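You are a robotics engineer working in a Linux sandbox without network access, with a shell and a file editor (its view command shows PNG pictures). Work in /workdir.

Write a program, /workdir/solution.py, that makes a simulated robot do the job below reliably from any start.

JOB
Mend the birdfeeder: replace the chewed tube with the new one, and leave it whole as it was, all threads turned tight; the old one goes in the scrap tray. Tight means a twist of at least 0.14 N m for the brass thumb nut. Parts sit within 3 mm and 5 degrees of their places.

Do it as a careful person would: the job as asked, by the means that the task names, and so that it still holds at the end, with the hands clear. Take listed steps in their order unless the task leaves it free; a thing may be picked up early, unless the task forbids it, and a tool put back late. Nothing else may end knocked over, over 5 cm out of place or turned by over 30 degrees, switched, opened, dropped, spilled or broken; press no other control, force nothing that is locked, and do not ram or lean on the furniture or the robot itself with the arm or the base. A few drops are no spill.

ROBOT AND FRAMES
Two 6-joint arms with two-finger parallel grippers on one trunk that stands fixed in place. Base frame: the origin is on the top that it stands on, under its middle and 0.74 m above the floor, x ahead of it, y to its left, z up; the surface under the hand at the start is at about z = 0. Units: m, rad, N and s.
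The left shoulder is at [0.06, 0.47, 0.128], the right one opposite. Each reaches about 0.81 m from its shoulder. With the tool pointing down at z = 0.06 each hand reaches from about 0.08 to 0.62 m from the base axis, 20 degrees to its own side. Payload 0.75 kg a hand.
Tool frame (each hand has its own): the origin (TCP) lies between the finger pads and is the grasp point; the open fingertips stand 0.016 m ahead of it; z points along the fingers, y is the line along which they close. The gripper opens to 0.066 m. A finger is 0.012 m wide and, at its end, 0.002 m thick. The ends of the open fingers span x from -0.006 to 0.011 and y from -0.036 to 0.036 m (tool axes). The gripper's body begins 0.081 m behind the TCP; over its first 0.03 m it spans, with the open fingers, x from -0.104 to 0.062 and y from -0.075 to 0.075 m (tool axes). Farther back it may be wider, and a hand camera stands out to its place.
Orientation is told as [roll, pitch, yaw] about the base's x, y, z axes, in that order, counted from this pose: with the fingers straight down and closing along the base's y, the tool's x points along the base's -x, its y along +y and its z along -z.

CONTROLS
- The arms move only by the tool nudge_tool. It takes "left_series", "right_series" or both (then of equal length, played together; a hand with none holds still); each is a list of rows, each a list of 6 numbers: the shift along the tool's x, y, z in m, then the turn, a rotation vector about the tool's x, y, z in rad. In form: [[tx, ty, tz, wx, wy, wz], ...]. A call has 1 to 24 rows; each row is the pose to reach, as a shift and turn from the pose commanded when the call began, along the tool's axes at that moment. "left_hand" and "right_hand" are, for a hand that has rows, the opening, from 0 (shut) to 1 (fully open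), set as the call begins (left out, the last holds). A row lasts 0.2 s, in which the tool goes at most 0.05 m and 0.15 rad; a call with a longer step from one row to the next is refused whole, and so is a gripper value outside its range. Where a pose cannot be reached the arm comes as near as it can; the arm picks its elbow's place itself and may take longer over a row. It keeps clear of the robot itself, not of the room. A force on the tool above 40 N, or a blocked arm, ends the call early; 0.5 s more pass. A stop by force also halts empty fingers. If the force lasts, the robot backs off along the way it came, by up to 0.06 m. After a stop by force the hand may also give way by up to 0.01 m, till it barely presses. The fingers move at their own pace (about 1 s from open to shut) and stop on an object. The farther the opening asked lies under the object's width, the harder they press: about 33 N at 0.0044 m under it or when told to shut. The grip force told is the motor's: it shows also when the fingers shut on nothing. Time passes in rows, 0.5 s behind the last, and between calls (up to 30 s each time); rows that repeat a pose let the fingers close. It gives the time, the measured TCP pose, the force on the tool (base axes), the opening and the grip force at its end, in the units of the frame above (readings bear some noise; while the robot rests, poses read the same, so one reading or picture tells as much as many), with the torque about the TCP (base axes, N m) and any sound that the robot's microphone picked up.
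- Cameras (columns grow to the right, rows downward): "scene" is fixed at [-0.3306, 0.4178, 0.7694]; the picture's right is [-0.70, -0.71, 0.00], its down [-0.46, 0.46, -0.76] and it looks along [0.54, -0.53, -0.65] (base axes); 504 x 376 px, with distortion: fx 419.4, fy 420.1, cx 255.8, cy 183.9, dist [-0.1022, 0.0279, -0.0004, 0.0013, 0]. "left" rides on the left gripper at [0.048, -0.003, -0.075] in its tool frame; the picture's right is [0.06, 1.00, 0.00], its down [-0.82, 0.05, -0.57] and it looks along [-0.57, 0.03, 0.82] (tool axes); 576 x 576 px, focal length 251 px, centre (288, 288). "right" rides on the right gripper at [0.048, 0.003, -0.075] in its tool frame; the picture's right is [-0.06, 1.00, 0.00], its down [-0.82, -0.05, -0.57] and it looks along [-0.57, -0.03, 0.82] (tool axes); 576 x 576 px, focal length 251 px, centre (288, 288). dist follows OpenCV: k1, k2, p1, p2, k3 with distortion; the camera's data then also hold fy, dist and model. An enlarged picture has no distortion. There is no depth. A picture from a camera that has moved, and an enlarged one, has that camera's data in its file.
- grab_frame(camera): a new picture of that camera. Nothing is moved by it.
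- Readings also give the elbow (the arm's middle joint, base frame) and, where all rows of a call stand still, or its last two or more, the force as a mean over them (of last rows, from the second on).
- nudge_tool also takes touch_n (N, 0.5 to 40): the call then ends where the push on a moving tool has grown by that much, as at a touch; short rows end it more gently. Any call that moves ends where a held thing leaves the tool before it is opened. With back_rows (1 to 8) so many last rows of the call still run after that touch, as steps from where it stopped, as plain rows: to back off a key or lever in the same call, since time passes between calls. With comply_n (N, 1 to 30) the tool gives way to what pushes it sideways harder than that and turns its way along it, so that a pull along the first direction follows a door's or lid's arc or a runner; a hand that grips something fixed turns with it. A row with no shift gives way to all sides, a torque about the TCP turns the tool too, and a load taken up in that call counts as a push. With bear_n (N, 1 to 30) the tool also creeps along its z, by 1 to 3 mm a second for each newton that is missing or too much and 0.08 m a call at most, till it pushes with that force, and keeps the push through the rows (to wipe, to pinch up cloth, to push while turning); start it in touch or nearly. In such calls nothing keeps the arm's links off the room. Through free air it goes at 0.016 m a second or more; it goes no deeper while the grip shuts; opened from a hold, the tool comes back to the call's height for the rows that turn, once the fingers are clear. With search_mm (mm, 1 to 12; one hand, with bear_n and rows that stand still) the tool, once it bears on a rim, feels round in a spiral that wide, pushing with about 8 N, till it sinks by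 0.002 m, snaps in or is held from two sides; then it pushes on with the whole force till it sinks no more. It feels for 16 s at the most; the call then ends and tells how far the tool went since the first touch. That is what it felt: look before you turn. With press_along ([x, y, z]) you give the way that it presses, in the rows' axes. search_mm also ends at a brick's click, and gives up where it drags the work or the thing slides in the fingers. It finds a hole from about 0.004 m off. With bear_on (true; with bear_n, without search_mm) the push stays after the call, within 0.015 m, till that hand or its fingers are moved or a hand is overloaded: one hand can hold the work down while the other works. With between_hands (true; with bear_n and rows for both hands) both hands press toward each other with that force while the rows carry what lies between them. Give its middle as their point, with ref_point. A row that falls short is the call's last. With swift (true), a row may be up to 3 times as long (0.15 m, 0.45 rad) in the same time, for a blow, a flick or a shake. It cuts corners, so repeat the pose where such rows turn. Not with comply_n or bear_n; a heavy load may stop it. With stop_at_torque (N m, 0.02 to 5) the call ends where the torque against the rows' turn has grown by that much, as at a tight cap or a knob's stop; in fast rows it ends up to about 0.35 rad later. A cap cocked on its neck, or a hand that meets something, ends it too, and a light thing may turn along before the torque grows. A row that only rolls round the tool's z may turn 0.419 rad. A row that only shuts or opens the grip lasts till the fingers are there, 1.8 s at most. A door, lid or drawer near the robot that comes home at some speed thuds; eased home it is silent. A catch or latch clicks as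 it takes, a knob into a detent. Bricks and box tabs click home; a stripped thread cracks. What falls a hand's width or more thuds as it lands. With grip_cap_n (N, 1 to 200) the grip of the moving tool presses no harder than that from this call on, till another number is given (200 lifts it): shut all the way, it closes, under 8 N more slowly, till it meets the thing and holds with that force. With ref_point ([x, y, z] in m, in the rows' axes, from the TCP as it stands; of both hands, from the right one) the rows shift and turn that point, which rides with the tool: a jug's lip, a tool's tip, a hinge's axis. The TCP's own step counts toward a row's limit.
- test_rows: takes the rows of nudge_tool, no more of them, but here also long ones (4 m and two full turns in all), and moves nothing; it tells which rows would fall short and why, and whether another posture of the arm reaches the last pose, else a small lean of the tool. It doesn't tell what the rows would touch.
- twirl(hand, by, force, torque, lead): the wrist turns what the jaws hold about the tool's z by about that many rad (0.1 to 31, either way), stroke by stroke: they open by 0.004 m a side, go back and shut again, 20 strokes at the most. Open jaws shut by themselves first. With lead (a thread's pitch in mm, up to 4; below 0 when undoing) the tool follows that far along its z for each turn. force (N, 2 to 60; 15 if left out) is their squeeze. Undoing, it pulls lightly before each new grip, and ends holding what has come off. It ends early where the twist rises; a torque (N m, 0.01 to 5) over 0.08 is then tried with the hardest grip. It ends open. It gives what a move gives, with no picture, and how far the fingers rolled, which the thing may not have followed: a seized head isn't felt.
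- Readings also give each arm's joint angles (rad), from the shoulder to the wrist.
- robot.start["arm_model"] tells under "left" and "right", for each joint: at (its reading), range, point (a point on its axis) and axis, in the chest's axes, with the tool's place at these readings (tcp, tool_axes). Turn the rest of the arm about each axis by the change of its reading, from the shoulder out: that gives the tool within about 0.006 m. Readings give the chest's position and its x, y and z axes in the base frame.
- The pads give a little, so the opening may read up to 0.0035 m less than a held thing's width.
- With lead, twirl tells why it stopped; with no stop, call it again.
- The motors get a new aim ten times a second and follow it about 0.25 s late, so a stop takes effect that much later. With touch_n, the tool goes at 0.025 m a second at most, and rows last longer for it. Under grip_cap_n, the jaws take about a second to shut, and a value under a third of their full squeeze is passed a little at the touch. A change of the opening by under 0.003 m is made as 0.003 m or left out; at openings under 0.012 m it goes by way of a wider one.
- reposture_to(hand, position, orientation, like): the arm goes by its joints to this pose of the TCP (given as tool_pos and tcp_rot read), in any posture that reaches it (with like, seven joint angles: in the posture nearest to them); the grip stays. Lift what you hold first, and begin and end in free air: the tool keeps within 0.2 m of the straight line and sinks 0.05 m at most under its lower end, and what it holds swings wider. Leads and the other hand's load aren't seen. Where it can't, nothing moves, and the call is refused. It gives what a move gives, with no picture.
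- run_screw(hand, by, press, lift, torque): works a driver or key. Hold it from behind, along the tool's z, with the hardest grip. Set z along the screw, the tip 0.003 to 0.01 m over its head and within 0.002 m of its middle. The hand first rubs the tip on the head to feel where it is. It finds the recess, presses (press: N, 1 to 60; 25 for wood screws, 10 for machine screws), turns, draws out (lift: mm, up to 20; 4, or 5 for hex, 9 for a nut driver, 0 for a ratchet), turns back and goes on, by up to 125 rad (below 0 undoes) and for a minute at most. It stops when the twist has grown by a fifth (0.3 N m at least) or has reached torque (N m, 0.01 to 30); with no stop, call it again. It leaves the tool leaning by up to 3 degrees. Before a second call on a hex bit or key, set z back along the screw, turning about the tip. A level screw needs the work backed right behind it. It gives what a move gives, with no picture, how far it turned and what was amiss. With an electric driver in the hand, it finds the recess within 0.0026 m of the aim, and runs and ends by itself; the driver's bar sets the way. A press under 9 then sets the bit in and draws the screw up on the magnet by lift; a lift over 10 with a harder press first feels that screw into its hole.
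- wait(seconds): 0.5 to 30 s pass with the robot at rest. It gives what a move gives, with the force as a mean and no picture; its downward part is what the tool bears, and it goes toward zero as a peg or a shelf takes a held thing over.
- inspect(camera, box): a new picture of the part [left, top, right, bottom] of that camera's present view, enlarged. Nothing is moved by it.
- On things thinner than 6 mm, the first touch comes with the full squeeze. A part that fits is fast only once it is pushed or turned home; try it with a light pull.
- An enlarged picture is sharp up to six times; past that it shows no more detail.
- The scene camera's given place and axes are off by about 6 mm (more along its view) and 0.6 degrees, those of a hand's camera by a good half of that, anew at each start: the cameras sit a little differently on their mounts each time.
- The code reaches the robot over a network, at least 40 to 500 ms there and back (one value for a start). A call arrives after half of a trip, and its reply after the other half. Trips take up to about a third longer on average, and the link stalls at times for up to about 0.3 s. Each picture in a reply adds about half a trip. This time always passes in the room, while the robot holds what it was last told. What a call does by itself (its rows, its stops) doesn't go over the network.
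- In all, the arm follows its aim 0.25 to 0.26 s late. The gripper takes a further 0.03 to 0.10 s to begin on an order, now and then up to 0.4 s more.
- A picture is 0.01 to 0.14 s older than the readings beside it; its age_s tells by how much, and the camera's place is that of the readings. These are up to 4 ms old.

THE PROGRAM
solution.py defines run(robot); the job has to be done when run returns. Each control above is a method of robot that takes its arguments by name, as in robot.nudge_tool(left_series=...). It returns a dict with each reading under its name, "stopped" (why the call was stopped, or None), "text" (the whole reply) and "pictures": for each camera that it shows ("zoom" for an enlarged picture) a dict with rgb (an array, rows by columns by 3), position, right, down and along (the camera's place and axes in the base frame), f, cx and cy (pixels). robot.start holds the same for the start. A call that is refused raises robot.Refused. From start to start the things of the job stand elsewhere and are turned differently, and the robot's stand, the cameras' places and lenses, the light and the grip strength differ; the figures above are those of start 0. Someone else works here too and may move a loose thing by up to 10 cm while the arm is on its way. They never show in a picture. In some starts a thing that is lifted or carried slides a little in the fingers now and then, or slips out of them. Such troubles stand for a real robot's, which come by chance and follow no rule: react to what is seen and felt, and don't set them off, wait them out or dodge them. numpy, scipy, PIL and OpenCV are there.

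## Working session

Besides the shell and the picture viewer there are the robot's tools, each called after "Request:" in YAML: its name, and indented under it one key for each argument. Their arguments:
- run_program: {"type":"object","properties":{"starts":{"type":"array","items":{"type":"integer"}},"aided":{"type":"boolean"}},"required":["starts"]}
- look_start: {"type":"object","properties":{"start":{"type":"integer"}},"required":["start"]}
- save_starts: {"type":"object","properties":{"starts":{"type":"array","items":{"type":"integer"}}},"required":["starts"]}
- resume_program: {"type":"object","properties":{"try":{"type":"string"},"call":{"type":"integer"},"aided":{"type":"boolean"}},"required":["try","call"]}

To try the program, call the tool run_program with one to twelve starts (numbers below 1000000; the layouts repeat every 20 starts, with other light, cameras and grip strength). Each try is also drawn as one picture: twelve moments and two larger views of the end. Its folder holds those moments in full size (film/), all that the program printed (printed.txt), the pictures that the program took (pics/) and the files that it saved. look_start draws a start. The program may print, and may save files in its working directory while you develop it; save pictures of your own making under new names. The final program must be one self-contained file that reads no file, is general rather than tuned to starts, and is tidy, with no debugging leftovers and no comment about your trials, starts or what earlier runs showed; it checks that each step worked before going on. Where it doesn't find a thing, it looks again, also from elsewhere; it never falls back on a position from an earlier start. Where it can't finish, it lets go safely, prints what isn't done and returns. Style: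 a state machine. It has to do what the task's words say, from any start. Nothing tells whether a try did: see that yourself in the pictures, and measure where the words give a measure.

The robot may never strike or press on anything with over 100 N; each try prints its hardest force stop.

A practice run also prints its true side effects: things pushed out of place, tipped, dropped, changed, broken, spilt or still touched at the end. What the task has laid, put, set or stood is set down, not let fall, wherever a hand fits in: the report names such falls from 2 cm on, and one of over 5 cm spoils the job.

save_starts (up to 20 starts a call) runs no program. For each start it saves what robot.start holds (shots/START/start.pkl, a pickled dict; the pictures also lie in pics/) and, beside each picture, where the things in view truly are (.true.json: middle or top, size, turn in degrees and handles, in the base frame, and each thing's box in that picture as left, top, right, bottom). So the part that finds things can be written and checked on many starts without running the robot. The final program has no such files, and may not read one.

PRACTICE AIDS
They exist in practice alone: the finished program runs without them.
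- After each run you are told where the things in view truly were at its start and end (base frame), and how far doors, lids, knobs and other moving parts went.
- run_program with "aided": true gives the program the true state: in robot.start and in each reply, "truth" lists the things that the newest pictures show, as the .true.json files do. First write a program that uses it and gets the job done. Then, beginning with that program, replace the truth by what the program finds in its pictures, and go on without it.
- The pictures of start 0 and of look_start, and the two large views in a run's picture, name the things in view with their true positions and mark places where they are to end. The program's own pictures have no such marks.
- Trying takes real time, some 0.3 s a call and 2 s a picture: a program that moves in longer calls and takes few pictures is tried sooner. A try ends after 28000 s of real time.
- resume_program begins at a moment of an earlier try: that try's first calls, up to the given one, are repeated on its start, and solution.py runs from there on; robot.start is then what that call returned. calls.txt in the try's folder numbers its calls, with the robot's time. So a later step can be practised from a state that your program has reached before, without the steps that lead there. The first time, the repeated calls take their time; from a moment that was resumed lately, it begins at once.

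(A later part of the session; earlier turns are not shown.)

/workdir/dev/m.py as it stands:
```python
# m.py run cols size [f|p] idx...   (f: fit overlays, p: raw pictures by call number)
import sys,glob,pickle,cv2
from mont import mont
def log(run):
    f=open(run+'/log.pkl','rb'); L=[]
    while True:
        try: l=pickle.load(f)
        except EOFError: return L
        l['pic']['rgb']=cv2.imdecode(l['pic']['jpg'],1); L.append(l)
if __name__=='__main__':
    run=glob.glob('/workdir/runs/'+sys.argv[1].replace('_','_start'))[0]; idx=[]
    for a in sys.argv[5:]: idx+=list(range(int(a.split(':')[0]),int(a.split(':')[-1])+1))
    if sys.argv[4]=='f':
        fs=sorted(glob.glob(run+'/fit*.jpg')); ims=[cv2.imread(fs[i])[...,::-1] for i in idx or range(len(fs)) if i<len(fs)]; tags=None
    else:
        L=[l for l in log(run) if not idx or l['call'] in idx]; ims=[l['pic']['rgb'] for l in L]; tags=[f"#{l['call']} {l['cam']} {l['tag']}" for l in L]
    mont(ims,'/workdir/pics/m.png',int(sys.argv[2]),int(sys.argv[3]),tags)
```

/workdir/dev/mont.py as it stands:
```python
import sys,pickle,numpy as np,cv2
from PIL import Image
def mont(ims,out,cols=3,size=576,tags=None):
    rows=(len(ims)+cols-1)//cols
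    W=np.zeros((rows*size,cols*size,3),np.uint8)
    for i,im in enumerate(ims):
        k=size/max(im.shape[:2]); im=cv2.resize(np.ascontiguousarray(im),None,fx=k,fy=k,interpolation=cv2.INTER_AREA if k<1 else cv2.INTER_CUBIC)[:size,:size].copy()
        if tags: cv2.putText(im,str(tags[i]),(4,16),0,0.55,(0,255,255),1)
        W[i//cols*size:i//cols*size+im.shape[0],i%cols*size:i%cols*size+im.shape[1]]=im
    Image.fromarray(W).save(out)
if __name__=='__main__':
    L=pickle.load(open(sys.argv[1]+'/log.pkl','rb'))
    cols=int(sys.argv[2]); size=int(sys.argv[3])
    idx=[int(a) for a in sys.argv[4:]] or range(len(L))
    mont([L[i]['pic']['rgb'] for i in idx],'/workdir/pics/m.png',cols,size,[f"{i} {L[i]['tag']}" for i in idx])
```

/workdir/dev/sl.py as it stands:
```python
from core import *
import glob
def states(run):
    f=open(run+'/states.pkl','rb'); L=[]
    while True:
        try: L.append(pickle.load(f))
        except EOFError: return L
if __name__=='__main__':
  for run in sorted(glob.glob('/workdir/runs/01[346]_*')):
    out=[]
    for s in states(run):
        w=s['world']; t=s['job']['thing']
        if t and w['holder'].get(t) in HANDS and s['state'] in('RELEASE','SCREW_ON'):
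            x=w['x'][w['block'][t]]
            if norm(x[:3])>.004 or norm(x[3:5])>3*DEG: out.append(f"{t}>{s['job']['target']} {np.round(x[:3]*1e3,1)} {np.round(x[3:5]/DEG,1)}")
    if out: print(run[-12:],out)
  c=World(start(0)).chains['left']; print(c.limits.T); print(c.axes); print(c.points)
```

```bash
cd /workdir/dev; cat src/20_shapes* src/30_picture*
```

```text
# ---------------------------------------------------------------- the things

NAMES = {"dish": "feeder", "roof": "roof", "nut": "thumb nut", "old": "chewed tube", "new": "new tube",
         "tray": "scrap tray"}
TUBES = ("old", "new")

# Where each part has to end, in the order in which they get there.
PLACES = {"old": "tray", "new": "dish", "roof": "dish", "nut": "dish"}

Part = collections.namedtuple("Part", "seat entry width opening pinch height tolerance")

# For each part: the height of its seat in the dish, the height at which it meets what guides it there,
# its width and the fingers' opening, the point of the tool that goes to that height on its axis,
# and how exactly it has to be met.
PARTS = {
    "nut": Part(0.165, 0.171, 0.024, 0.040, (0, 0, 0.011), 0.0115, 0.0008),
    "roof": Part(0.119, 0.171, 0.028, 0.048, (0.0025, 0, 0.01), 0.04, 0.0012),
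    "old": Part(0.006, 0.018, 0.054, WIDE_OPEN, (0.0025, 0, 0.002), 0.103, 0.002),
    "new": Part(0.006, 0.018, 0.054, WIDE_OPEN, (0.0025, 0, 0.002), 0.103, 0.0012),
}


# ---------------------------------------------------------------- what the things look like
#
# An edge is a function of the eye's place in the thing's frame. It gives points, tangents and
# outward directions. It is listed with the picture channel in which it shows, and with +1 where
# that channel is higher inside than outside. Sizes here are in millimetres.

# The parts of a ring, by the cosine between its outward direction and the way to the eye.
ALL, NEAR, FAR, FACING = (-1, 1), (0, 1), (-0.85, 0), (0.15, 1)


def ring(radius, z, part=ALL, count=48):
    angles = np.arange(count) * 2 * np.pi / count
    out = np.c_[np.cos(angles), np.sin(angles), np.zeros(count)]
    points, tangents = (out * radius + UP * z) * MM, np.cross(UP, out)

    def edge(eye):
        cos = (unit(eye - points) * out).sum(1)
        keep = (cos >= part[0]) & (cos <= part[1])
        return points[keep], tangents[keep], (out - np.sign(cos)[:, None] * UP)[keep]
    return edge


def rim(radius, z, way, count=48):
    """The outline of a cylinder's upper (way 1) or lower (way -1) end."""
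    far, near = ring(radius, z, (-1, 0), count), ring(radius, z, NEAR, count)

    def edge(eye):
        points, tangents, outward = (far if way * (eye[2] - z * MM) > 0 else near)(eye)
        return points, tangents, outward * (1, 1, 0) + way * UP
    return edge


def flanks(radius, start, end, count=8):
    """The two outlines of a cylinder."""
    middles = np.linspace(start, end, count) * MM
    along = unit(middles[-1] - middles[0])

    def edge(eye):
        toward = eye - middles[0] - along * ((eye - middles[0]) @ along)
        cos = radius * MM / (norm(toward) + 1e-9)
        if cos > 0.9:
            return (np.zeros((0, 3)),) * 3
        across = np.cross(along, unit(toward)) * np.sqrt(1 - cos ** 2)
        out = np.repeat([cos * unit(toward) + across, cos * unit(toward) - across], count, 0)
        return np.tile(middles, (2, 1)) + radius * MM * out, np.tile(along, (2 * count, 1)), out
    return edge


def sides(radius, low, high, count=8):
    return flanks(radius, (0, 0, low), (0, 0, high), count)


def line(start, end, outward, count=10):
    points = np.linspace(start, end, count) * MM
    along = unit(points[-1] - points[0])
    return lambda eye: (points, np.tile(along, (count, 1)), np.tile(outward, (count, 1)).astype(float))


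def wall(distance, length, outward):
    """The outline of one of the tray's walls: its foot from outside, its top from inside."""
    middle, half = np.multiply(outward, distance), np.cross(UP, outward) * length / 2
    foot, top = (line(middle - half + UP * z, middle + half + UP * z, outward, 16) for z in (0, 40))
    return lambda eye: (foot if eye @ outward > distance * MM else top)(eye)


def port(radius, x, count=16):
    """A circle of the feeding port in a tube's side."""
    angles = np.arange(count) * 2 * np.pi / count
    out, middle = np.c_[np.zeros(count), np.cos(angles), np.sin(angles)], np.array([x, 0, 72]) * MM

    def edge(eye):
        shown = out[:count * (unit(eye - middle)[0] * np.sign(x) > 0.45)]
        return middle + shown * radius * MM, np.cross((1, 0, 0), shown), shown
    return edge


def tube(band_channel, sign):
    return [(ring(28, 120), "light", 1), (ring(25, 120), "light", -1), (sides(28, 26, 108), "any", 1),
            (ring(28, 112, FACING), band_channel, sign), (ring(28, 22, FACING, 32), band_channel, -sign),
            (ring(28, 14, FACING, 32), band_channel, sign)]


PERCHES = [edge for end in (1, -1) for edge in ((flanks(2.9, (end * 32, 0, 46.5), (end * 59, 0, 46.5), 7), "any", 1),
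                                                (port(8.4, end * 31.5), "light", -1))]
EDGES = {
    "dish": [(ring(78, 22, FAR, 72), "green", 1), (ring(78, 22, NEAR, 72), "any", 1),
             (ring(74, 22, FAR, 72), "light", -1), (ring(34, 18, NEAR), "light", 1),
             (sides(3, 60, 160, 12), "any", 1), (sides(3, 166, 168.6, 4), "any", 1)],
    "roof": [(ring(65, 7, NEAR, 72), "orange", 1), (ring(65, 9, FAR, 72), "orange", 1),
             (ring(15, 30, NEAR, 32), "any", 1), (ring(15, 46, NEAR, 32), "any", 1),
             (sides(15, 33, 44, 5), "any", 1)],
    "nut": [(ring(12.8, 16.5, FAR), "brass", 1), (ring(12.8, 16.5, NEAR), "light", 1),
            (ring(12.8, 0, NEAR), "brass", 1), (sides(13, 3, 14, 5), "brass", 1)],
    "old": tube("light", -1),
    "new": tube("green", 1),
    "tray": [(wall(*sizes, way), "blue", 1) for sizes, ways in (((90, 140), ((1, 0, 0), (-1, 0, 0))),
                                                                ((85, 150), ((0, 1, 0), (0, -1, 0))))
             for way in ways],
}

# The edges of the parts that may come to lie on their side, when they do.
LYING_EDGES = {
    "nut": [(rim(12.6, 16.5, 1), "brass", 1), (rim(12.6, 0, -1), "brass", 1), (sides(13, 2, 14.5, 12), "brass", 1)],
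    **{thing: EDGES[thing] + [(rim(28, 0, -1), "any", 1), (sides(28, 3, 100), "any", 1)] for thing in TUBES},
}

# The solids that hide what lies behind them: (low, high, radius below, radius above).
SOLIDS = {
    "dish": [],
    "roof": [(7, 9, 65, 65), (9, 30, 65, 15), (30, 46, 15, 15)],
    "nut": [(0, 16, 12.8, 12.8), (16, 19, 12, 4), (19, 38, 6, 6)],
    "old": [(0, 120, 28, 28)],
    "new": [(0, 120, 28, 28)],
    "tray": [],
}

# Each thing's radius and height, and the pitch of the grid on which it is searched for, in metres.
SIZES = {"dish": (0.078, 0.171), "roof": (0.065, 0.046), "nut": (0.013, 0.038),
         "old": (0.061, 0.12), "new": (0.061, 0.12), "tray": (0.12, 0.04)}
SEARCH_PITCH = {"dish": 0.005, "roof": 0.005, "nut": 0.003, "old": 0.003, "new": 0.003, "tray": 0.01}

# Each part's colour: the bounds of log(red / green) and of log(green / blue), and the heights on its axis that show it.
COLOURS = {
    "roof": ((0.4, 0.2), (2.0, 2.0), (9, 20, 30)),
    "nut": ((0.1, 0.65), (0.7, 3.0), (3, 7, 10, 14, 23, 31, 35)),
    "old": ((-0.05, 0.42), (0.48, 1.15), (30, 40, 50, 90, 100)),
    "new": ((-0.15, -0.1), (0.22, 0.28), (30, 40, 50, 90, 100)),
}

# How many times rougher than the turned parts an outline is.
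ROUGHNESS = {"tray": 15}

# One fingertip in the tool's frame, counted from its pad: the inner and the outer front corner,
# the back corner, and the ways along which the front and the back outline leave them.
TIP_FRONT, TIP_OUTER, TIP_BACK = np.array([[8.1, 0, 16], [8.1, 1.8, 16], [-1.5, -0.2, 16]])
FRONT_WAY, BACK_WAY = np.array([[0.2055, 0.425, -1], [-0.367, 0.101, -1]])


def middle_of(thing, pose):
    return apply(pose, UP * SIZES[thing][1] / 2)


def tipped(thing, angle):
    """The pose of a part that rests over the origin, tipped by that angle about its x."""
    radius = SOLIDS[thing][0][2] * MM
    return frame(np.sin(angle) * np.array([0, SIZES[thing][1] / 2, radius]), turn((angle, 0, 0)))


def lying(pose):
    return bool(lean(pose) > 45 * DEG)


def finger_edges(gap):
    edges = []
    for side in (1, -1):
        def place(point):
            return (point + (0, gap / MM / 2, 0)) * (1, side, 1)
        tip = TIP_BACK - TIP_FRONT
        edges += [line(place(TIP_OUTER + FRONT_WAY), place(TIP_OUTER + 14 * FRONT_WAY), (1, 0, 0)),
                  line(place(TIP_FRONT + 0.15 * tip), place(TIP_FRONT + 0.85 * tip), (0, -side, 0), 6),
                  line(place(TIP_BACK + 2 * BACK_WAY), place(TIP_BACK + 25 * BACK_WAY), (0, -side, 0))]
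    return [(edge, "light", -1) for edge in edges]


def hidden(points, eye, solids, margin):
    """Which points lie behind the solids, grown by the margin, as seen from the eye."""
    out = np.zeros(len(points), bool)
    ray = eye - points
    climb = np.where(abs(ray[:, 2]) < 1e-9, 1e-9, ray[:, 2])
    for low, high, below, above in np.reshape(solids, (-1, 4)) * MM:
        ends = (np.array([[low], [high]]) + min(margin, MM) / 2 * np.array([[-1], [1]]) - points[:, 2]) / climb
        first, last = np.maximum(ends.min(0), 0), np.minimum(ends.max(0), 1)
        slope = (above - below) / (high - low)
        r0, r1 = below + margin + slope * (points[:, 2] - low), slope * climb
        a = (ray[:, :2] ** 2).sum(1) - r1 ** 2
        b = (points[:, :2] * ray[:, :2]).sum(1) - r0 * r1
        c = (points[:, :2] ** 2).sum(1) - r0 ** 2
        for t in (first, last, np.clip(-b / (a + 1e-15), first, last)):
            out |= (last > first) & (a * t * t + 2 * b * t + c < 0)
    return out


# ---------------------------------------------------------------- pictures

class Picture:
    """A picture, its colour channels and the readings that go with it."""

    def __init__(self, camera, data, joints, gap):
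        self.camera, self.joints, self.gap = camera, joints, gap
        self.f, self.centre = data["f"], np.array([data["cx"], data["cy"]]) - 0.5
        self.told = self.pose_in(data)
        rgb = np.asarray(data["rgb"], np.float32)
        if data.get("dist") is not None and np.any(data["dist"]):
            lens = np.array([[self.f, 0, self.centre[0]], [0, data["fy"], self.centre[1]], [0, 0, 1]])
            plain = np.array([[self.f, 0, self.centre[0]], [0, self.f, self.centre[1]], [0, 0, 1]])
            rgb = cv2.undistort(rgb, lens, np.asarray(data["dist"], float), None, plain)
        self.size = np.array(rgb.shape[1::-1])
        self.rgb = cv2.GaussianBlur(rgb, (0, 0), 0.9)
        logs = np.log(self.rgb + 6)
        red, green, blue = np.moveaxis(logs, 2, 0)
        self.channels = {
            "orange": np.clip((red - green - 0.2) / 0.4, 0, 1),
            "green": np.clip((green - red + 0.05) / 0.4, 0, 1),
            "brass": np.clip((green - blue - 0.45) / 0.7, 0, 1),
            "blue": blue - red,
            "light": 1.5 * np.log(self.rgb.mean(2) + 6),
            "any": 0.7 * logs,
            "hue": np.dstack([red - green, green - blue]),
        }

    @staticmethod
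    def pose_in(data):
        return frame(data["position"], squared_up(np.c_[data["right"], data["down"], data["along"]]))

    def pixels(self, points):
        return self.centre + self.f * points[..., :2] / np.maximum(points[..., 2:], 1e-3)

    def shows(self, pixels, border=3):
        return ((pixels > border) & (pixels < self.size - 1 - border)).all(-1)

    @staticmethod
    def sample(image, pixels):
        return cv2.remap(image, pixels.astype(np.float32), None, cv2.INTER_LINEAR,
                         borderMode=cv2.BORDER_REPLICATE)

    def coloured(self, low, high):
        """1 on and just round the pixels whose hue lies within the bounds, 0 elsewhere."""
        width = 2 * int(self.f / 220) + 1
        return cv2.dilate(cv2.inRange(self.channels["hue"], low, high), np.ones((width, width))) / np.float32(255)

    def contrast(self, pixels, normals, channel, sign, reach):
        """How clearly the channel steps down across each pixel, from 0 to 1."""
        image = self.channels[channel]
        drop = sign * (self.sample(image, pixels - reach * normals) - self.sample(image, pixels + reach * normals))
        clearness = np.clip(0.5 * norm(drop, axis=2), 0, 0.12) if channel == "any" else np.clip(drop, -0.1, 0.2)
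        return clearness / 0.2 * self.shows(pixels)

    def steps(self, pixels, normals, channel, sign, reach, keep=4):
        """The places along each normal where the channel steps down, and how clear each step is."""
        offsets = np.arange(-reach - 1, reach + 1.1, 0.5)
        track = pixels[:, None] + offsets[None, :, None] * normals[:, None]
        beside = (normals[:, ::-1] * (1, -1))[:, None]

        def slope(image):
            profile = sum(self.sample(image, track + k * beside) for k in (-2, -1, 0, 1, 2)) / 5
            return profile[:, :-4] - profile[:, 4:]
        drop, change, offsets = sign * slope(self.channels[channel]), norm(slope(self.rgb), axis=2), offsets[2:-2]
        if channel == "any":
            drop = norm(drop, axis=2)
        peaks = drop[:, 1:-1] * ((drop[:, 1:-1] > drop[:, :-2]) & (drop[:, 1:-1] >= drop[:, 2:]))
        best = np.argsort(-peaks, 1)[:, :keep]
        rows = np.arange(len(pixels))[:, None]
        clearness = np.clip((peaks[rows, best] - 0.04) / 0.2, 0, 1)
        around = np.clip(best[..., None] + 1 + np.arange(-3, 4), 1, len(offsets) - 2)
        at = np.take_along_axis(around, change[rows[..., None], around].argmax(2)[..., None], 2)[..., 0]
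        before, top, after = change[rows, at - 1], change[rows, at], change[rows, at + 1]
        shift = np.clip(0.5 * (before - after) / np.minimum(before - 2 * top + after, -1e-6), -1, 1)
        return offsets[at] + 0.5 * shift, clearness
```

```bash
cd /workdir/dev; cat src/55_scout*; cat core.py; cat jb.py
```

```text
# ---------------------------------------------------------------- finding things

CAMERAS = HANDS + ("scene",)
CRUISE = 0.24
TILE = 0.06
WIDEST_SWING = 100 * DEG
LEAST_SCORE = {"dish": 0.5, "roof": 0.35, "nut": 0.25, "old": 0.28, "new": 0.28, "tray": 0.55}

# Where the left hand goes to look round. The right hand mirrors it.
LOOKOUTS = np.array([[0.12, 0.27, 0.3], [0.27, 0.42, 0.31], [0.25, 0.2, 0.31], [0.03, 0.28, 0.3], [0.22, 0.58, 0.31]])

# The turn that swaps a tube's two bands, after which it looks almost the same.
END_FOR_END = frame(UP * 0.134, turn((np.pi, 0, 0)))


def attitudes(thing):
    """The ways in which a thing may stand."""
    return [upright((0, 0), yaw=yaw * DEG) for yaw in (range(-40, 50, 10) if thing == "tray" else [0])]


def fallen_attitudes(thing, step, rolls=(0,)):
    """The ways in which a thing may lie."""
    return [upright((0, 0), yaw=yaw * DEG) @ tipped(thing, 90 * DEG) @ upright((0, 0), yaw=roll * DEG)
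            for yaw in range(0, 360, step) for roll in rolls if thing in LYING_EDGES]


def leeway(thing, pose):
    """How far from a sighting a thing may be. A part may rest on another thing's rim."""
    if thing not in PARTS:
        return spread(40, 0.2) if thing == "dish" else spread(40, 1, 0, 6)
    height, tilt = (2, 3) if thing == "nut" else (7, 7)
    if lying(pose):
        return np.array([40 * MM, height * MM, 40 * MM, tilt * DEG, 8 * DEG, 0])
    return spread(40, height, tilt)


class Scout:
    """Takes the pictures that keep the world up to date."""

    def __init__(self, rig):
        self.rig, self.world = rig, rig.world

    def look(self, camera, things, least=0.45):
        """Enlarge the first of the things and fit them all. Gives those that were seen."""
        return self.world.see(self.close_up(camera, things[0], self.world.pose(things[0])), things, least)

    def close_up(self, camera, thing, pose):
        radius, height = SIZES[thing]
        return self.rig.picture(camera, middle_of(thing, pose), np.hypot(radius, height / 2) + 0.02)

    def go_to(self, lookout, arms=None):
        for arm in arms or self.rig.arms.values():
            arm.visit(arm.over(lookout * (1, arm.side, 1)), lookout[2])

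    def align(self, picture, thing):
        """Correct a camera that may be far off, by a thing whose place is about known."""
        poses = [frame(tile) @ self.world.pose(thing) for tile in grid(TILE, 0.13)]
        score, pose = self.world.candidates(picture, thing, poses, SEARCH_PITCH[thing], 0.52 * TILE)[0]
        DEBUG.sighted(thing, [(score, pose, picture)])
        if score > LEAST_SCORE[thing]:
            self.world.glimpse(picture, thing, pose)
            self.look(picture.camera, [thing] + self.world.held_by(thing))

    def sightings(self, pictures, thing, resting, pitch):
        """The likeliest places of the thing in these pictures, best first: (pose, picture)."""
        tiles = [tile for tile in grid(TILE, 0.7) if -0.15 < tile[0] < 0.55
                 and all(norm((tile - chain.shoulder)[:2]) > 0.08 for chain in self.world.chains.values())]
        poses = [frame(tile) @ attitude for tile in tiles for attitude in resting]
        if thing in PARTS:
            poses.append(raised(self.world.pose("dish"), PARTS[thing].seat))
        if thing == "roof":
            poses.append(raised(self.world.pose("new"), PARTS["roof"].seat - PARTS["new"].seat))
        last = self.world.pose(thing if thing in self.world.holder else "dish")[:2, 3]
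        twins = [other for other in TUBES if thing in TUBES and other != thing]
        found = []
        for picture in pictures:
            places = [middle_of(twin, self.world.pose(twin)) for twin in twins]
            for score, pose in self.world.candidates(picture, thing, poses, pitch, 0.52 * TILE):
                place = middle_of(thing, pose)
                if score > LEAST_SCORE[thing] and all(norm(place - other) > 0.04 for other in places):
                    places.append(place)
                    found.append((score - 0.4 * max(norm(place[:2] - last), 0.3), pose, picture))
        found.sort(key=lambda sighting: -sighting[0])
        DEBUG.sighted(thing, found)
        return [sighting[1:] for sighting in found]

    def examine(self, thing, pose, camera):
        """Enlarge a sighting and try all attitudes. Gives the better sighting, or None."""
        picture, (radius, _) = self.close_up(camera, thing, pose), SIZES[thing]
        resting = attitudes(thing) + fallen_attitudes(thing, 6, (-22, 0, 22) if thing in TUBES else (0,))
        poses = [pose] + [upright(middle_of(thing, pose)) @ attitude for attitude in resting]
        pitch = min(SEARCH_PITCH[thing], radius / 8)
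        score, pose = self.world.candidates(picture, thing, poses, pitch, radius / 3 + 0.02)[0]
        DEBUG.sighted(thing, [(score, pose, picture)])
        return (pose, picture) if score > LEAST_SCORE[thing] else None

    def overlook(self, thing, pose):
        """Examine a sighting from above. The second view also tells a part from a picture of one."""
        place = middle_of(thing, pose)[:2] + self.world.random.normal(0, 0.02, 2)
        arm = min(self.rig.arms.values(), key=lambda arm: norm(arm.chain.shoulder[:2] - place))
        before, way = arm.pose, np.clip(arm.facing(place), -WIDEST_SWING, WIDEST_SWING)
        spots = arm.chain.shoulder[:2] + np.outer(np.linspace(0.18, 0.4, 23), (np.cos(way), np.sin(way)))
        spots = spots[(norm(spots, axis=1) > 0.18) & (abs(spots[:, 1]) < abs(arm.chain.shoulder[1]) + 0.19)]
        spot = spots[norm(spots - place, axis=1).argmin()]
        arm.visit(arm.over(np.r_[spot, 0.3]), 0.3)
        sighting = self.examine(thing, pose, arm.hand)
        arm.visit(before, 0.3)
        return sighting

    def accept(self, thing, pose, picture):
        """Fit the thing's edges at a sighting, and believe it if they are there."""
        fits = {}
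        for guess in [pose] + [pose @ END_FOR_END] * (thing in TUBES and lying(pose)):
            trial = self.world.trial()
            trial.put(thing, guess, leeway(thing, guess))
            trial.perches_known.discard(thing)
            trial.glimpse(picture, thing, guess)
            trial.x, trial.cov, shares = trial.match(picture, [thing] + trial.held_by(thing))
            fits[shares[thing]] = trial
        if max(fits) < 0.55:
            return False
        self.world.adopt(fits[max(fits)])
        if thing in TUBES:
            self.world.find_perches([picture], thing)
        return True

    def find(self, thing):
        """Search the whole table, from one lookout after the other, for the thing standing and then lying."""
        pitch = SEARCH_PITCH[thing]
        searches = [(attitudes(thing), pitch)]
        if thing in LYING_EDGES:
            searches.append((fallen_attitudes(thing, 15), pitch * (1 + (thing in TUBES))))
        for lookout in LOOKOUTS:
            self.go_to(lookout)
            pictures = [self.rig.picture(camera) for camera in CAMERAS]
            for search in searches:
                for pose, picture in self.sightings(pictures, thing, *search)[:4]:
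                    sighting = self.examine(thing, pose, picture.camera)
                    if sighting and thing in PARTS:
                        sighting = self.overlook(thing, sighting[0])
                    if sighting and self.accept(thing, *sighting):
                        return
        raise NotFound(f"the {NAMES[thing]} cannot be found")
import glob as _g
for _f in sorted(_g.glob('/workdir/dev/src/*.py'))+['/workdir/dev/dbg.py']: exec(compile(open(_f).read(),_f,'exec'))
from mont import mont
import json,time,sys
def start(s): return pickle.load(open(f'/workdir/shots/{s}/start.pkl','rb'))
def truth(s):
    t={}
    for c in ('scene','left','right'):
        for x in json.load(open(f'/workdir/shots/{s}/pics/000_{c}.true.json'))['things']: t.setdefault(x['name'],x)
    return t
def show(idx=None,cols=4,size=480):
    idx=range(len(DEBUG.ims)) if idx is None else idx
    mont([DEBUG.ims[i] for i in idx],'/workdir/pics/m.png',cols,size,[DEBUG.tags[i] for i in idx])
import m as _m, functools, copy
@functools.cache
def log(run): return {l['call']:l for l in _m.log('/workdir/runs/'+run.replace('_','_start'))}
def at(run,call):
    l=log(run)[call]; w=World(start(int(run.split('_')[1])%20)); vars(w).update(copy.deepcopy(l['world']))
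    return w,w.picture(l['cam'],l['pic']),{t['name']:t for t in l['truth'] or []}
NAMES=_NAMES
from core import *
from sl import states
def job_at(run,call,state=None):
    n=int(run.split('_')[1]); s=[s for s in states('/workdir/runs/'+run.replace('_','_start')) if s['call']==call and state in(None,s['state'])][-1]
    class R: start=start(n%20)
    job=Job(R); w=job.world; vars(w).update(copy.deepcopy(s['world']))
    for k,v in s['job'].items(): setattr(job,k,job.rig.arms.get(v) if k in('arm','fitter','scrapper') else copy.copy(v))
    t=Table.__new__(Table); t.cells=grid(t.PITCH,.8); t.room=s['room'].astype(float); job.planner=Planner(w,t); job.planner.clutter=s['clutter'].astype(float)
    return job
```

```bash
cd /workdir/dev; cat src/40_world* src/45_table*
```

```text
# ---------------------------------------------------------------- what is where

HANDS = ("left", "right")


def spread(xy, z, tilt=0.0, yaw=0.0):
    """Standard deviations of a pose, from millimetres and degrees."""
    return np.array([xy * MM, xy * MM, z * MM, tilt * DEG, tilt * DEG, yaw * DEG])


ARM_ERRORS = {"joints": np.array([0.7, 0.7, 0.7, 2, 2, 2]) * DEG, "sag": np.array([0, 0.02, 0.02, 0.02, 0.03, 0]),
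              "camera": spread(2.2, 4.5, 0.3, 0.3)}
ERRORS = {**{f"{hand} {what}": ARM_ERRORS[what] for hand in HANDS for what in ARM_ERRORS},
          "scene camera": spread(5, 9, 0.5, 0.5)}
BLOCKS = [*ERRORS, "tremor", *EDGES]


class World:
    """One Kalman filter over the things' poses and the errors of the arms and the cameras.

    Every picture is fitted with the things' edges, so the robot calibrates itself as it works.
    A thing's pose is kept relative to its holder: the table (None), another thing or a hand.
    """

    def __init__(self, start):
        self.chains = {hand: Chain(start["arm_model"][hand], start["chest position"]) for hand in HANDS}
        self.joints = {hand: self.chains[hand].rest for hand in HANDS}
        self.gaps = {hand: start[f"{hand}_finger_gap"] for hand in HANDS}
        self.mounts = {hand: inv(self.chains[hand].tool) @ Picture.pose_in(start["pictures"][hand])
                       for hand in HANDS}
        self.block = {name: slice(6 * i, 6 * i + 6) for i, name in enumerate(BLOCKS)}
        self.x = np.zeros(6 * len(BLOCKS))
        self.cov = np.zeros((len(self.x),) * 2)
        self.random = np.random.default_rng(0)
        self.forget()

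    def forget(self):
        self.holder, self.base, self.perches_known = {}, {}, set()
        for name in BLOCKS:
            self.reset(name, ERRORS.get(name, np.zeros(6)))

    def doubt(self, share):
        """Allow for what was learnt of the arms and cameras being partly wrong."""
        for name, deviations in ERRORS.items():
            self.loosen(name, share * deviations)

    def trial(self):
        """A copy in which to try out a guess."""
        trial = copy.copy(self)
        for name in ("x", "cov", "holder", "base", "perches_known"):
            setattr(trial, name, getattr(self, name).copy())
        return trial

    def adopt(self, trial):
        vars(self).update(vars(trial))

    def reset(self, name, deviations):
        block = self.block[name]
        self.x[block] = self.cov[block, :] = self.cov[:, block] = 0
        self.cov[block, block] = np.diag(np.square(deviations))

    def put(self, thing, pose, deviations, holder=None):
        """Start a thing's estimate afresh."""
        self.holder[thing], self.base[thing] = holder, inv(self.pose(holder)) @ pose
        self.reset(thing, deviations)

    def held_by(self, holder):
        return [thing for thing in self.holder if self.holder[thing] == holder]

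    def loosen(self, thing, deviations):
        """Allow for the thing having moved by that much."""
        block = self.block[thing]
        self.cov[block, block] += np.diag(np.square(deviations))

    def joint_error(self, hand, joints, x=None):
        x = self.x if x is None else x
        pose, points, axes = self.chains[hand].forward(joints)
        lever = np.cross(axes, pose[:3, 3] - points)[:, 2]
        return x[self.block[f"{hand} joints"]] - x[self.block[f"{hand} sag"]] * lever

    def pose(self, name, x=None, picture=None):
        """The true pose of a thing or a hand."""
        x = self.x if x is None else x
        if name is None:
            return np.eye(4)
        if name not in HANDS:
            return self.pose(self.holder[name], x, picture) @ self.base[name] @ twist(x[self.block[name]])
        joints = (picture or self).joints[name]
        pose = self.chains[name].forward(joints + self.joint_error(name, joints, x))[0]
        return pose @ twist(x[self.block["tremor"]]) if picture and picture.camera == name else pose

    def camera(self, name, x=None, picture=None):
        x = self.x if x is None else x
        told = self.pose(name, x, picture) @ self.mounts[name] if name in HANDS else picture.told
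        return told @ twist(x[self.block[f"{name} camera"]])

    def picture(self, camera, data):
        return Picture(camera, data, dict(self.joints), self.gaps.get(camera))

    def views(self, picture, things, x):
        """The things' poses in the camera's frame."""
        back = inv(self.camera(picture.camera, x, picture))
        return [back @ self.pose(thing, x, picture) for thing in things]

    def behind_fingers(self, picture, pixels, x):
        out = np.zeros(pixels.shape[:-1], bool)
        if picture.camera in HANDS:
            tool, = self.views(picture, [picture.camera], x)
            corners = np.array([TIP_OUTER + 70 * FRONT_WAY, TIP_OUTER, TIP_FRONT, TIP_BACK,
                                TIP_BACK + 70 * BACK_WAY]) * MM + (0, picture.gap / 2, 0)
            for side in (1, -1):
                outline = picture.pixels(apply(tool, corners * (1, side, 1)))
                inward = side * unit(np.diff(outline, axis=0))[:, ::-1] * (1, -1)
                depth = ((pixels[..., None, :] - outline[:-1]) * inward).sum(-1).min(-1)
                out |= depth > -3 - 0.008 * picture.f
        return out

    def edges_of(self, thing, picture):
        """A tube's perches count only once it is known which way they point."""
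        if thing in HANDS:
            return finger_edges(picture.gap)
        fallen = thing in LYING_EDGES and lying(self.pose(thing))
        return (LYING_EDGES if fallen else EDGES)[thing] + PERCHES * (thing in self.perches_known)

    def outline(self, picture, things, x, only=None):
        """The edges that should show, each with how its points move as its thing's view does."""
        others = {name: view for name, view in zip(self.holder, self.views(picture, self.holder, x))}
        edges = []
        for index, (thing, view) in enumerate(zip(things, self.views(picture, things, x))):
            for shape, channel, sign in only or self.edges_of(thing, picture):
                points, tangents, outward = shape(inv(view)[:3, 3])
                seen = apply(view, points)
                pixels = picture.pixels(seen)
                keep = picture.shows(pixels) & (seen[:, 2] > 0.02)
                if thing not in HANDS:
                    keep &= ~self.behind_fingers(picture, pixels, x)
                    for other, pose in others.items():
                        back = inv(pose)
                        margin = -0.6 * MM if other == thing else 0.6 * MM
                        keep &= ~hidden(apply(back, seen), back[:3, 3], SOLIDS[other], margin)
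                if keep.sum() < 3:
                    continue
                along = picture.pixels(apply(view, points + 1e-4 * tangents)) - pixels
                away = picture.pixels(apply(view, points + 1e-4 * outward)) - pixels
                normals = unit(along[:, ::-1] * (1, -1))
                normals *= np.sign((normals * away).sum(1))[:, None]
                slant = -(normals * seen[:, :2]).sum(1) / seen[:, 2]
                push = picture.f / seen[:, 2:] * np.c_[normals, slant]
                edges.append({"thing": index, "channel": channel, "sign": sign, "pixels": pixels[keep],
                              "normals": normals[keep], "rates": np.c_[push, np.cross(seen, push)][keep],
                              "scale": ROUGHNESS.get(thing, 1) * MM * picture.f / seen[keep, 2],
                              "seen": seen[keep]})
        return edges

    def view_rates(self, picture, things, x):
        """How each thing's pose in the camera's frame changes with the state."""
        backs = [inv(view) for view in self.views(picture, things, x)]
        names = {picture.camera, "tremor"}
        for name in things:
            while name is not None:
                names.add(name)
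                name = self.holder.get(name)
        rates = np.zeros((len(things), 6, len(x)))
        for i in range(len(x)):
            if BLOCKS[i // 6].split()[0] in names and self.cov[i, i] > 0:
                for k, view in enumerate(self.views(picture, things, x + 1e-6 * np.eye(len(x))[i])):
                    change = view @ backs[k] / 1e-6
                    rates[k, :, i] = *change[:3, 3], change[2, 1], change[0, 2], change[1, 0]
        return rates

    def likeliest(self, rates, places, clearness, noise, count=120):
        """A particle search for the state, of unit prior, that best explains the steps found."""
        _, sizes, ways = np.linalg.svd(rates / noise[:, None], full_matrices=False)
        ways = ways[:max(1, (sizes > 1).sum())]
        means = np.zeros((count, len(ways)))
        covs = np.tile(np.eye(len(ways)), (count, 1, 1))
        weights, each = np.ones(count), np.arange(count)
        for i in self.random.permutation(len(rates))[:240]:
            row = ways @ rates[i]
            pull = covs @ row
            variance = pull @ row + noise[i] ** 2
            misses = places[i] - (means @ row)[:, None]
            odds = clearness[i] * np.exp(-0.5 * misses ** 2 / variance[:, None]) / np.sqrt(variance)[:, None]
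            odds = np.cumsum(np.c_[odds, np.full(count, 0.04 / noise[i])], 1)
            choice = (odds < self.random.random(count)[:, None] * odds[:, -1:]).sum(1)
            gain = pull * ((choice < misses.shape[1]) / variance)[:, None]
            means += gain * misses[each, np.minimum(choice, misses.shape[1] - 1)][:, None]
            covs -= gain[:, :, None] * pull[:, None, :]
            weights *= np.sqrt(odds[:, -1])
            weights /= weights.sum()
            if (weights ** 2).sum() > 4 / count:
                drawn = self.random.choice(count, count, p=weights)
                means, covs, weights = means[drawn], covs[drawn], np.ones(count)
        return means[weights.argmax()] @ ways

    def match(self, picture, things):
        """Fit the things' edges: the new state, its covariance and the share found of each thing."""
        self.reset("tremor", spread(0.3, 0.35, 0.08, 0.08))
        values, vectors = np.linalg.eigh(self.cov)
        root = (vectors * np.sqrt(np.maximum(values, 0)))[:, values > 1e-14]
        state, size = np.zeros(root.shape[1]), root.shape[1]
        for stage, doubt in enumerate((1, 0.3, 0, 0)):
            x = self.x + root @ state
            edges = self.outline(picture, things, x)
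            if not edges:
                return self.x, self.cov, dict.fromkeys(things, 0.0)
            if stage < 3:
                moves = self.view_rates(picture, things, x) @ root
            for edge in edges:
                edge["rates"] = edge["rates"] @ moves[edge["thing"]]
                reach = int(min(4 + 0.4 * edge["scale"].max() + 3 * doubt * norm(edge["rates"], axis=1).max(), 90))
                edge["places"], edge["clearness"] = picture.steps(
                    edge["pixels"], edge["normals"], edge["channel"], edge["sign"], reach)
            rates, places, clearness, scale = (np.concatenate([edge[key] for edge in edges])
                                               for key in ("rates", "places", "clearness", "scale"))
            noise = np.hypot(0.7, 0.2 * scale)
            if doubt:
                state = state + doubt * self.likeliest(
                    doubt * rates, places, clearness, np.hypot(noise, 0.06 * doubt * norm(rates, axis=1)))
                continue
            # Each edge may also seem shifted outward as a whole, by blur and shading.
            member = np.repeat(np.arange(len(edges)), [len(edge["scale"]) for edge in edges])
            rates = np.c_[rates, np.eye(len(edges))[member] * np.hypot(0.25, 0.08 * scale)[:, None]]
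            prior, step = np.r_[state, np.zeros(len(edges))], np.zeros(rates.shape[1])
            for _ in range(6):
                misses = (places - (rates @ step)[:, None]) / noise[:, None]
                merit = np.sqrt(clearness) * np.maximum(1 - (misses / 3) ** 2, 0) ** 2
                weight = merit.max(1) / noise ** 2
                chosen = places[np.arange(len(places)), merit.argmax(1)]
                sure = np.eye(len(step)) + rates.T @ (rates * weight[:, None])
                step = np.linalg.solve(sure, rates.T @ (weight * chosen) - prior)
            state = state + step[:size]
        owner = np.array([edge["thing"] for edge in edges])[member]
        found = merit.max(1) > 0.3
        shares = {thing: found[owner == k].sum() / max(16, (owner == k).sum()) for k, thing in enumerate(things)}
        DEBUG.matched(picture, edges, chosen, found, shares)
        return self.x + root @ state, root @ inv(sure)[:size, :size] @ root.T, shares

    def see(self, picture, things, least=0.45):
        """Update from a picture. Gives the things that were really there."""
        things = list(things)
        while things:
            x, cov, shares = self.match(picture, things)
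            worst = min(things, key=shares.get)
            if shares[worst] >= least:
                self.x, self.cov = x, cov
                break
            things.remove(worst)
        return things

    def glimpse(self, picture, thing, pose):
        """Update from the thing showing in the picture about where it would at that pose."""
        expected = middle_of(thing, self.views(picture, [thing], self.x)[0])
        ray = unit(middle_of(thing, inv(self.camera(picture.camera, picture=picture)) @ pose))
        moves, = self.view_rates(picture, [thing], self.x)
        rates = np.cross(ray, moves[:3].T + np.cross(moves[3:].T, expected)).T
        gain = self.cov @ rates.T @ inv(rates @ self.cov @ rates.T + (1.5 * SEARCH_PITCH[thing]) ** 2 * np.eye(3))
        self.x, self.cov = self.x - gain @ np.cross(ray, expected), self.cov - gain @ rates @ self.cov

    def find_perches(self, pictures, thing):
        """Turn a tube's estimate about its axis to where its perches show."""
        pose, block = self.pose(thing), self.block[thing]
        spins = [upright((0, 0), yaw=yaw) for yaw in np.arange(-90, 90, 2) * DEG]
        scores = sum(self.scan(picture, [thing], [pose @ spin for spin in spins], np.zeros((1, 3)), 2 * MM, PERCHES)
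                     for picture in pictures)
        DEBUG.note("   perches", np.round(scores[::3, 0] * 100))
        spin, change = spins[scores.argmax()], np.eye(len(self.x))
        change[block, block] = np.kron(np.eye(2), spin[:3, :3].T)
        self.base[thing], self.x, self.cov = self.base[thing] @ spin, change @ self.x, change @ self.cov @ change.T
        self.loosen(thing, spread(0, 0, 0, 5))
        self.perches_known.add(thing)

    def scan(self, picture, things, poses, shifts, reach, only=None):
        """How well edges and colour agree with the first thing at each of the poses, shifted by each of the shifts."""
        thing, eye = things[0], self.camera(picture.camera, picture=picture)
        shifts = (shifts @ eye[:3, :3])[:, None]
        *bounds, heights = COLOURS.get(thing, ((-9, -9), (9, 9), (0,)))
        coloured = picture.coloured(*bounds)
        trial, scores = self.trial(), np.zeros((len(poses), len(shifts)))
        for score, pose in zip(scores, poses):
            middle = middle_of(thing, inv(eye) @ pose)
            if middle[2] < 0.03 or not picture.shows(picture.pixels(middle), -20):
                continue
            spots = apply(inv(eye) @ pose, np.outer(heights, UP) * MM)
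            tint = picture.sample(coloured, picture.pixels(spots + shifts)).mean(1)
            likely = tint > 0.35
            if not likely.any():
                continue
            trial.put(thing, pose, np.zeros(6))
            trial.perches_known, count = set(TUBES) if lying(pose) else set(), 0
            for edge in trial.outline(picture, things, trial.x, only):
                across = np.maximum(reach * picture.f / edge["seen"][:, 2], 1.3)[:, None]
                score[likely] += picture.contrast(picture.pixels(edge["seen"] + shifts[likely]), edge["normals"],
                                                  edge["channel"], edge["sign"], across).sum(1)
                count += len(across)
            score *= tint / (max(count, 50) + 10)
        return scores

    def candidates(self, picture, thing, poses, pitch, half):
        """Each of the poses, shifted on a grid to where it fits best, with its score. The best come first."""
        shifts = grid(pitch, half)
        scores = self.scan(picture, [thing] + self.held_by(thing), poses, shifts, 0.65 * pitch)
        return [(scores[i].max(), frame(shifts[scores[i].argmax()]) @ poses[i]) for i in np.argsort(-scores.max(1))]


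class Table:
    """A map of the table's top: how far it was seen bare all round each of its cells."""

    PITCH = 0.01

    def __init__(self, world, pictures):
        self.cells = grid(self.PITCH, 0.8)
        sheet = self.cells.reshape(int(np.sqrt(len(self.cells))), -1, 3)
        patches = [cv2.medianBlur(np.uint8(self.bare_in(world, picture, sheet)), 3) for picture in pictures]
        # Narrow patches do not count: they may be plain parts of a thing that has the table's colour.
        bare = np.max([cv2.morphologyEx(patch, cv2.MORPH_OPEN, np.ones((5, 5))) for patch in patches], 0)
        self.room = self.PITCH * cv2.distanceTransform(bare, cv2.DIST_L2, 5).ravel()

    @staticmethod
    def bare_in(world, picture, cells):
        """The cells that look smooth and have the colour that prevails in front of the robot."""
        seen = apply(inv(world.camera(picture.camera, picture=picture)), cells)
        pixels = picture.pixels(seen)
        colours = cv2.GaussianBlur(picture.channels["any"], (0, 0), 1.2)
        grain = cv2.morphologyEx(colours, cv2.MORPH_GRADIENT, np.ones((3, 3))).max(2)
        smooth = (picture.shows(pixels) & (seen[..., 2] > 0.05) & (picture.sample(grain, pixels) < 0.042)
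                  & ~world.behind_fingers(picture, pixels, world.x))
        in_front = smooth & (abs(cells[..., 0] - 0.17) < 0.15) & (abs(cells[..., 1]) < 0.55)
        if not in_front.any():
            return in_front
        colours = picture.sample(colours, pixels)
        colours -= np.median(colours[in_front], 0)
        shade = colours.mean(2)
        return smooth & (norm(colours - shade[..., None], axis=2) < 0.05) & (shade > -0.35) & (shade < 0.2)
```

```bash
cd /workdir/dev; cat mont.py | head -20; cat > v1.py <<'E'
from mont import mont
from PIL import Image
import numpy as np,sys
d=sys.argv[1]; names=sys.argv[2:]
ims=[np.array(Image.open(f'/workdir/runs/{d}/pics/{n}.png').convert('RGB')) for n in names]
mont(ims,'/workdir/pics/m.png',4,440,names)
E
python3 v1.py 026_start3444 053_left 054_right 055_scene 056_zoom 060_zoom 063_zoom 066_zoom 069_zoom 070_zoom 072_zoom 075_zoom 078_zoom; ls /workdir/runs/026_start3444; sed -n 50,85p /workdir/runs/026_start3444/calls.txt | cut -c1-140
```

```text
import sys,pickle,numpy as np,cv2
from PIL import Image
def mont(ims,out,cols=3,size=576,tags=None):
    rows=(len(ims)+cols-1)//cols
    W=np.zeros((rows*size,cols*size,3),np.uint8)
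    for i,im in enumerate(ims):
        k=size/max(im.shape[:2]); im=cv2.resize(np.ascontiguousarray(im),None,fx=k,fy=k,interpolation=cv2.INTER_AREA if k<1 else cv2.INTER_CUBIC)[:size,:size].copy()
        if tags: cv2.putText(im,str(tags[i]),(4,16),0,0.55,(0,255,255),1)
        W[i//cols*size:i//cols*size+im.shape[0],i%cols*size:i%cols*size+im.shape[1]]=im
    Image.fromarray(W).save(out)
if __name__=='__main__':
    L=pickle.load(open(sys.argv[1]+'/log.pkl','rb'))
    cols=int(sys.argv[2]); size=int(sys.argv[3])
    idx=[int(a) for a in sys.argv[4:]] or range(len(L))
    mont([L[i]['pic']['rgb'] for i in idx],'/workdir/pics/m.png',cols,size,[f"{i} {L[i]['tag']}" for i in idx])
calls.txt
film
film.png
pics
printed.txt
solution.py
50 120.7 s nudge_tool
51 150.8 s inspect
52 155.9 s nudge_tool
53 156.1 s inspect
54 161.3 s nudge_tool
55 161.5 s inspect
56 164.0 s inspect
57 169.8 s nudge_tool
58 169.9 s inspect
59 176.6 s nudge_tool
60 176.8 s inspect
61 182.5 s nudge_tool
62 182.6 s inspect
63 189.6 s nudge_tool
64 193.6 s nudge_tool
65 197.7 s nudge_tool
66 197.8 s grab_frame
67 198.0 s grab_frame
68 198.2 s grab_frame
69 201.6 s inspect
70 205.4 s inspect
71 235.5 s inspect
72 242.0 s nudge_tool
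73 242.1 s inspect
74 249.0 s nudge_tool
75 249.1 s inspect
76 256.5 s nudge_tool
77 256.6 s inspect
78 264.3 s nudge_tool
79 264.4 s inspect
80 271.2 s nudge_tool
81 271.3 s inspect
82 277.4 s nudge_tool
83 277.6 s inspect
84 284.6 s nudge_tool
85 284.7 s inspect
```

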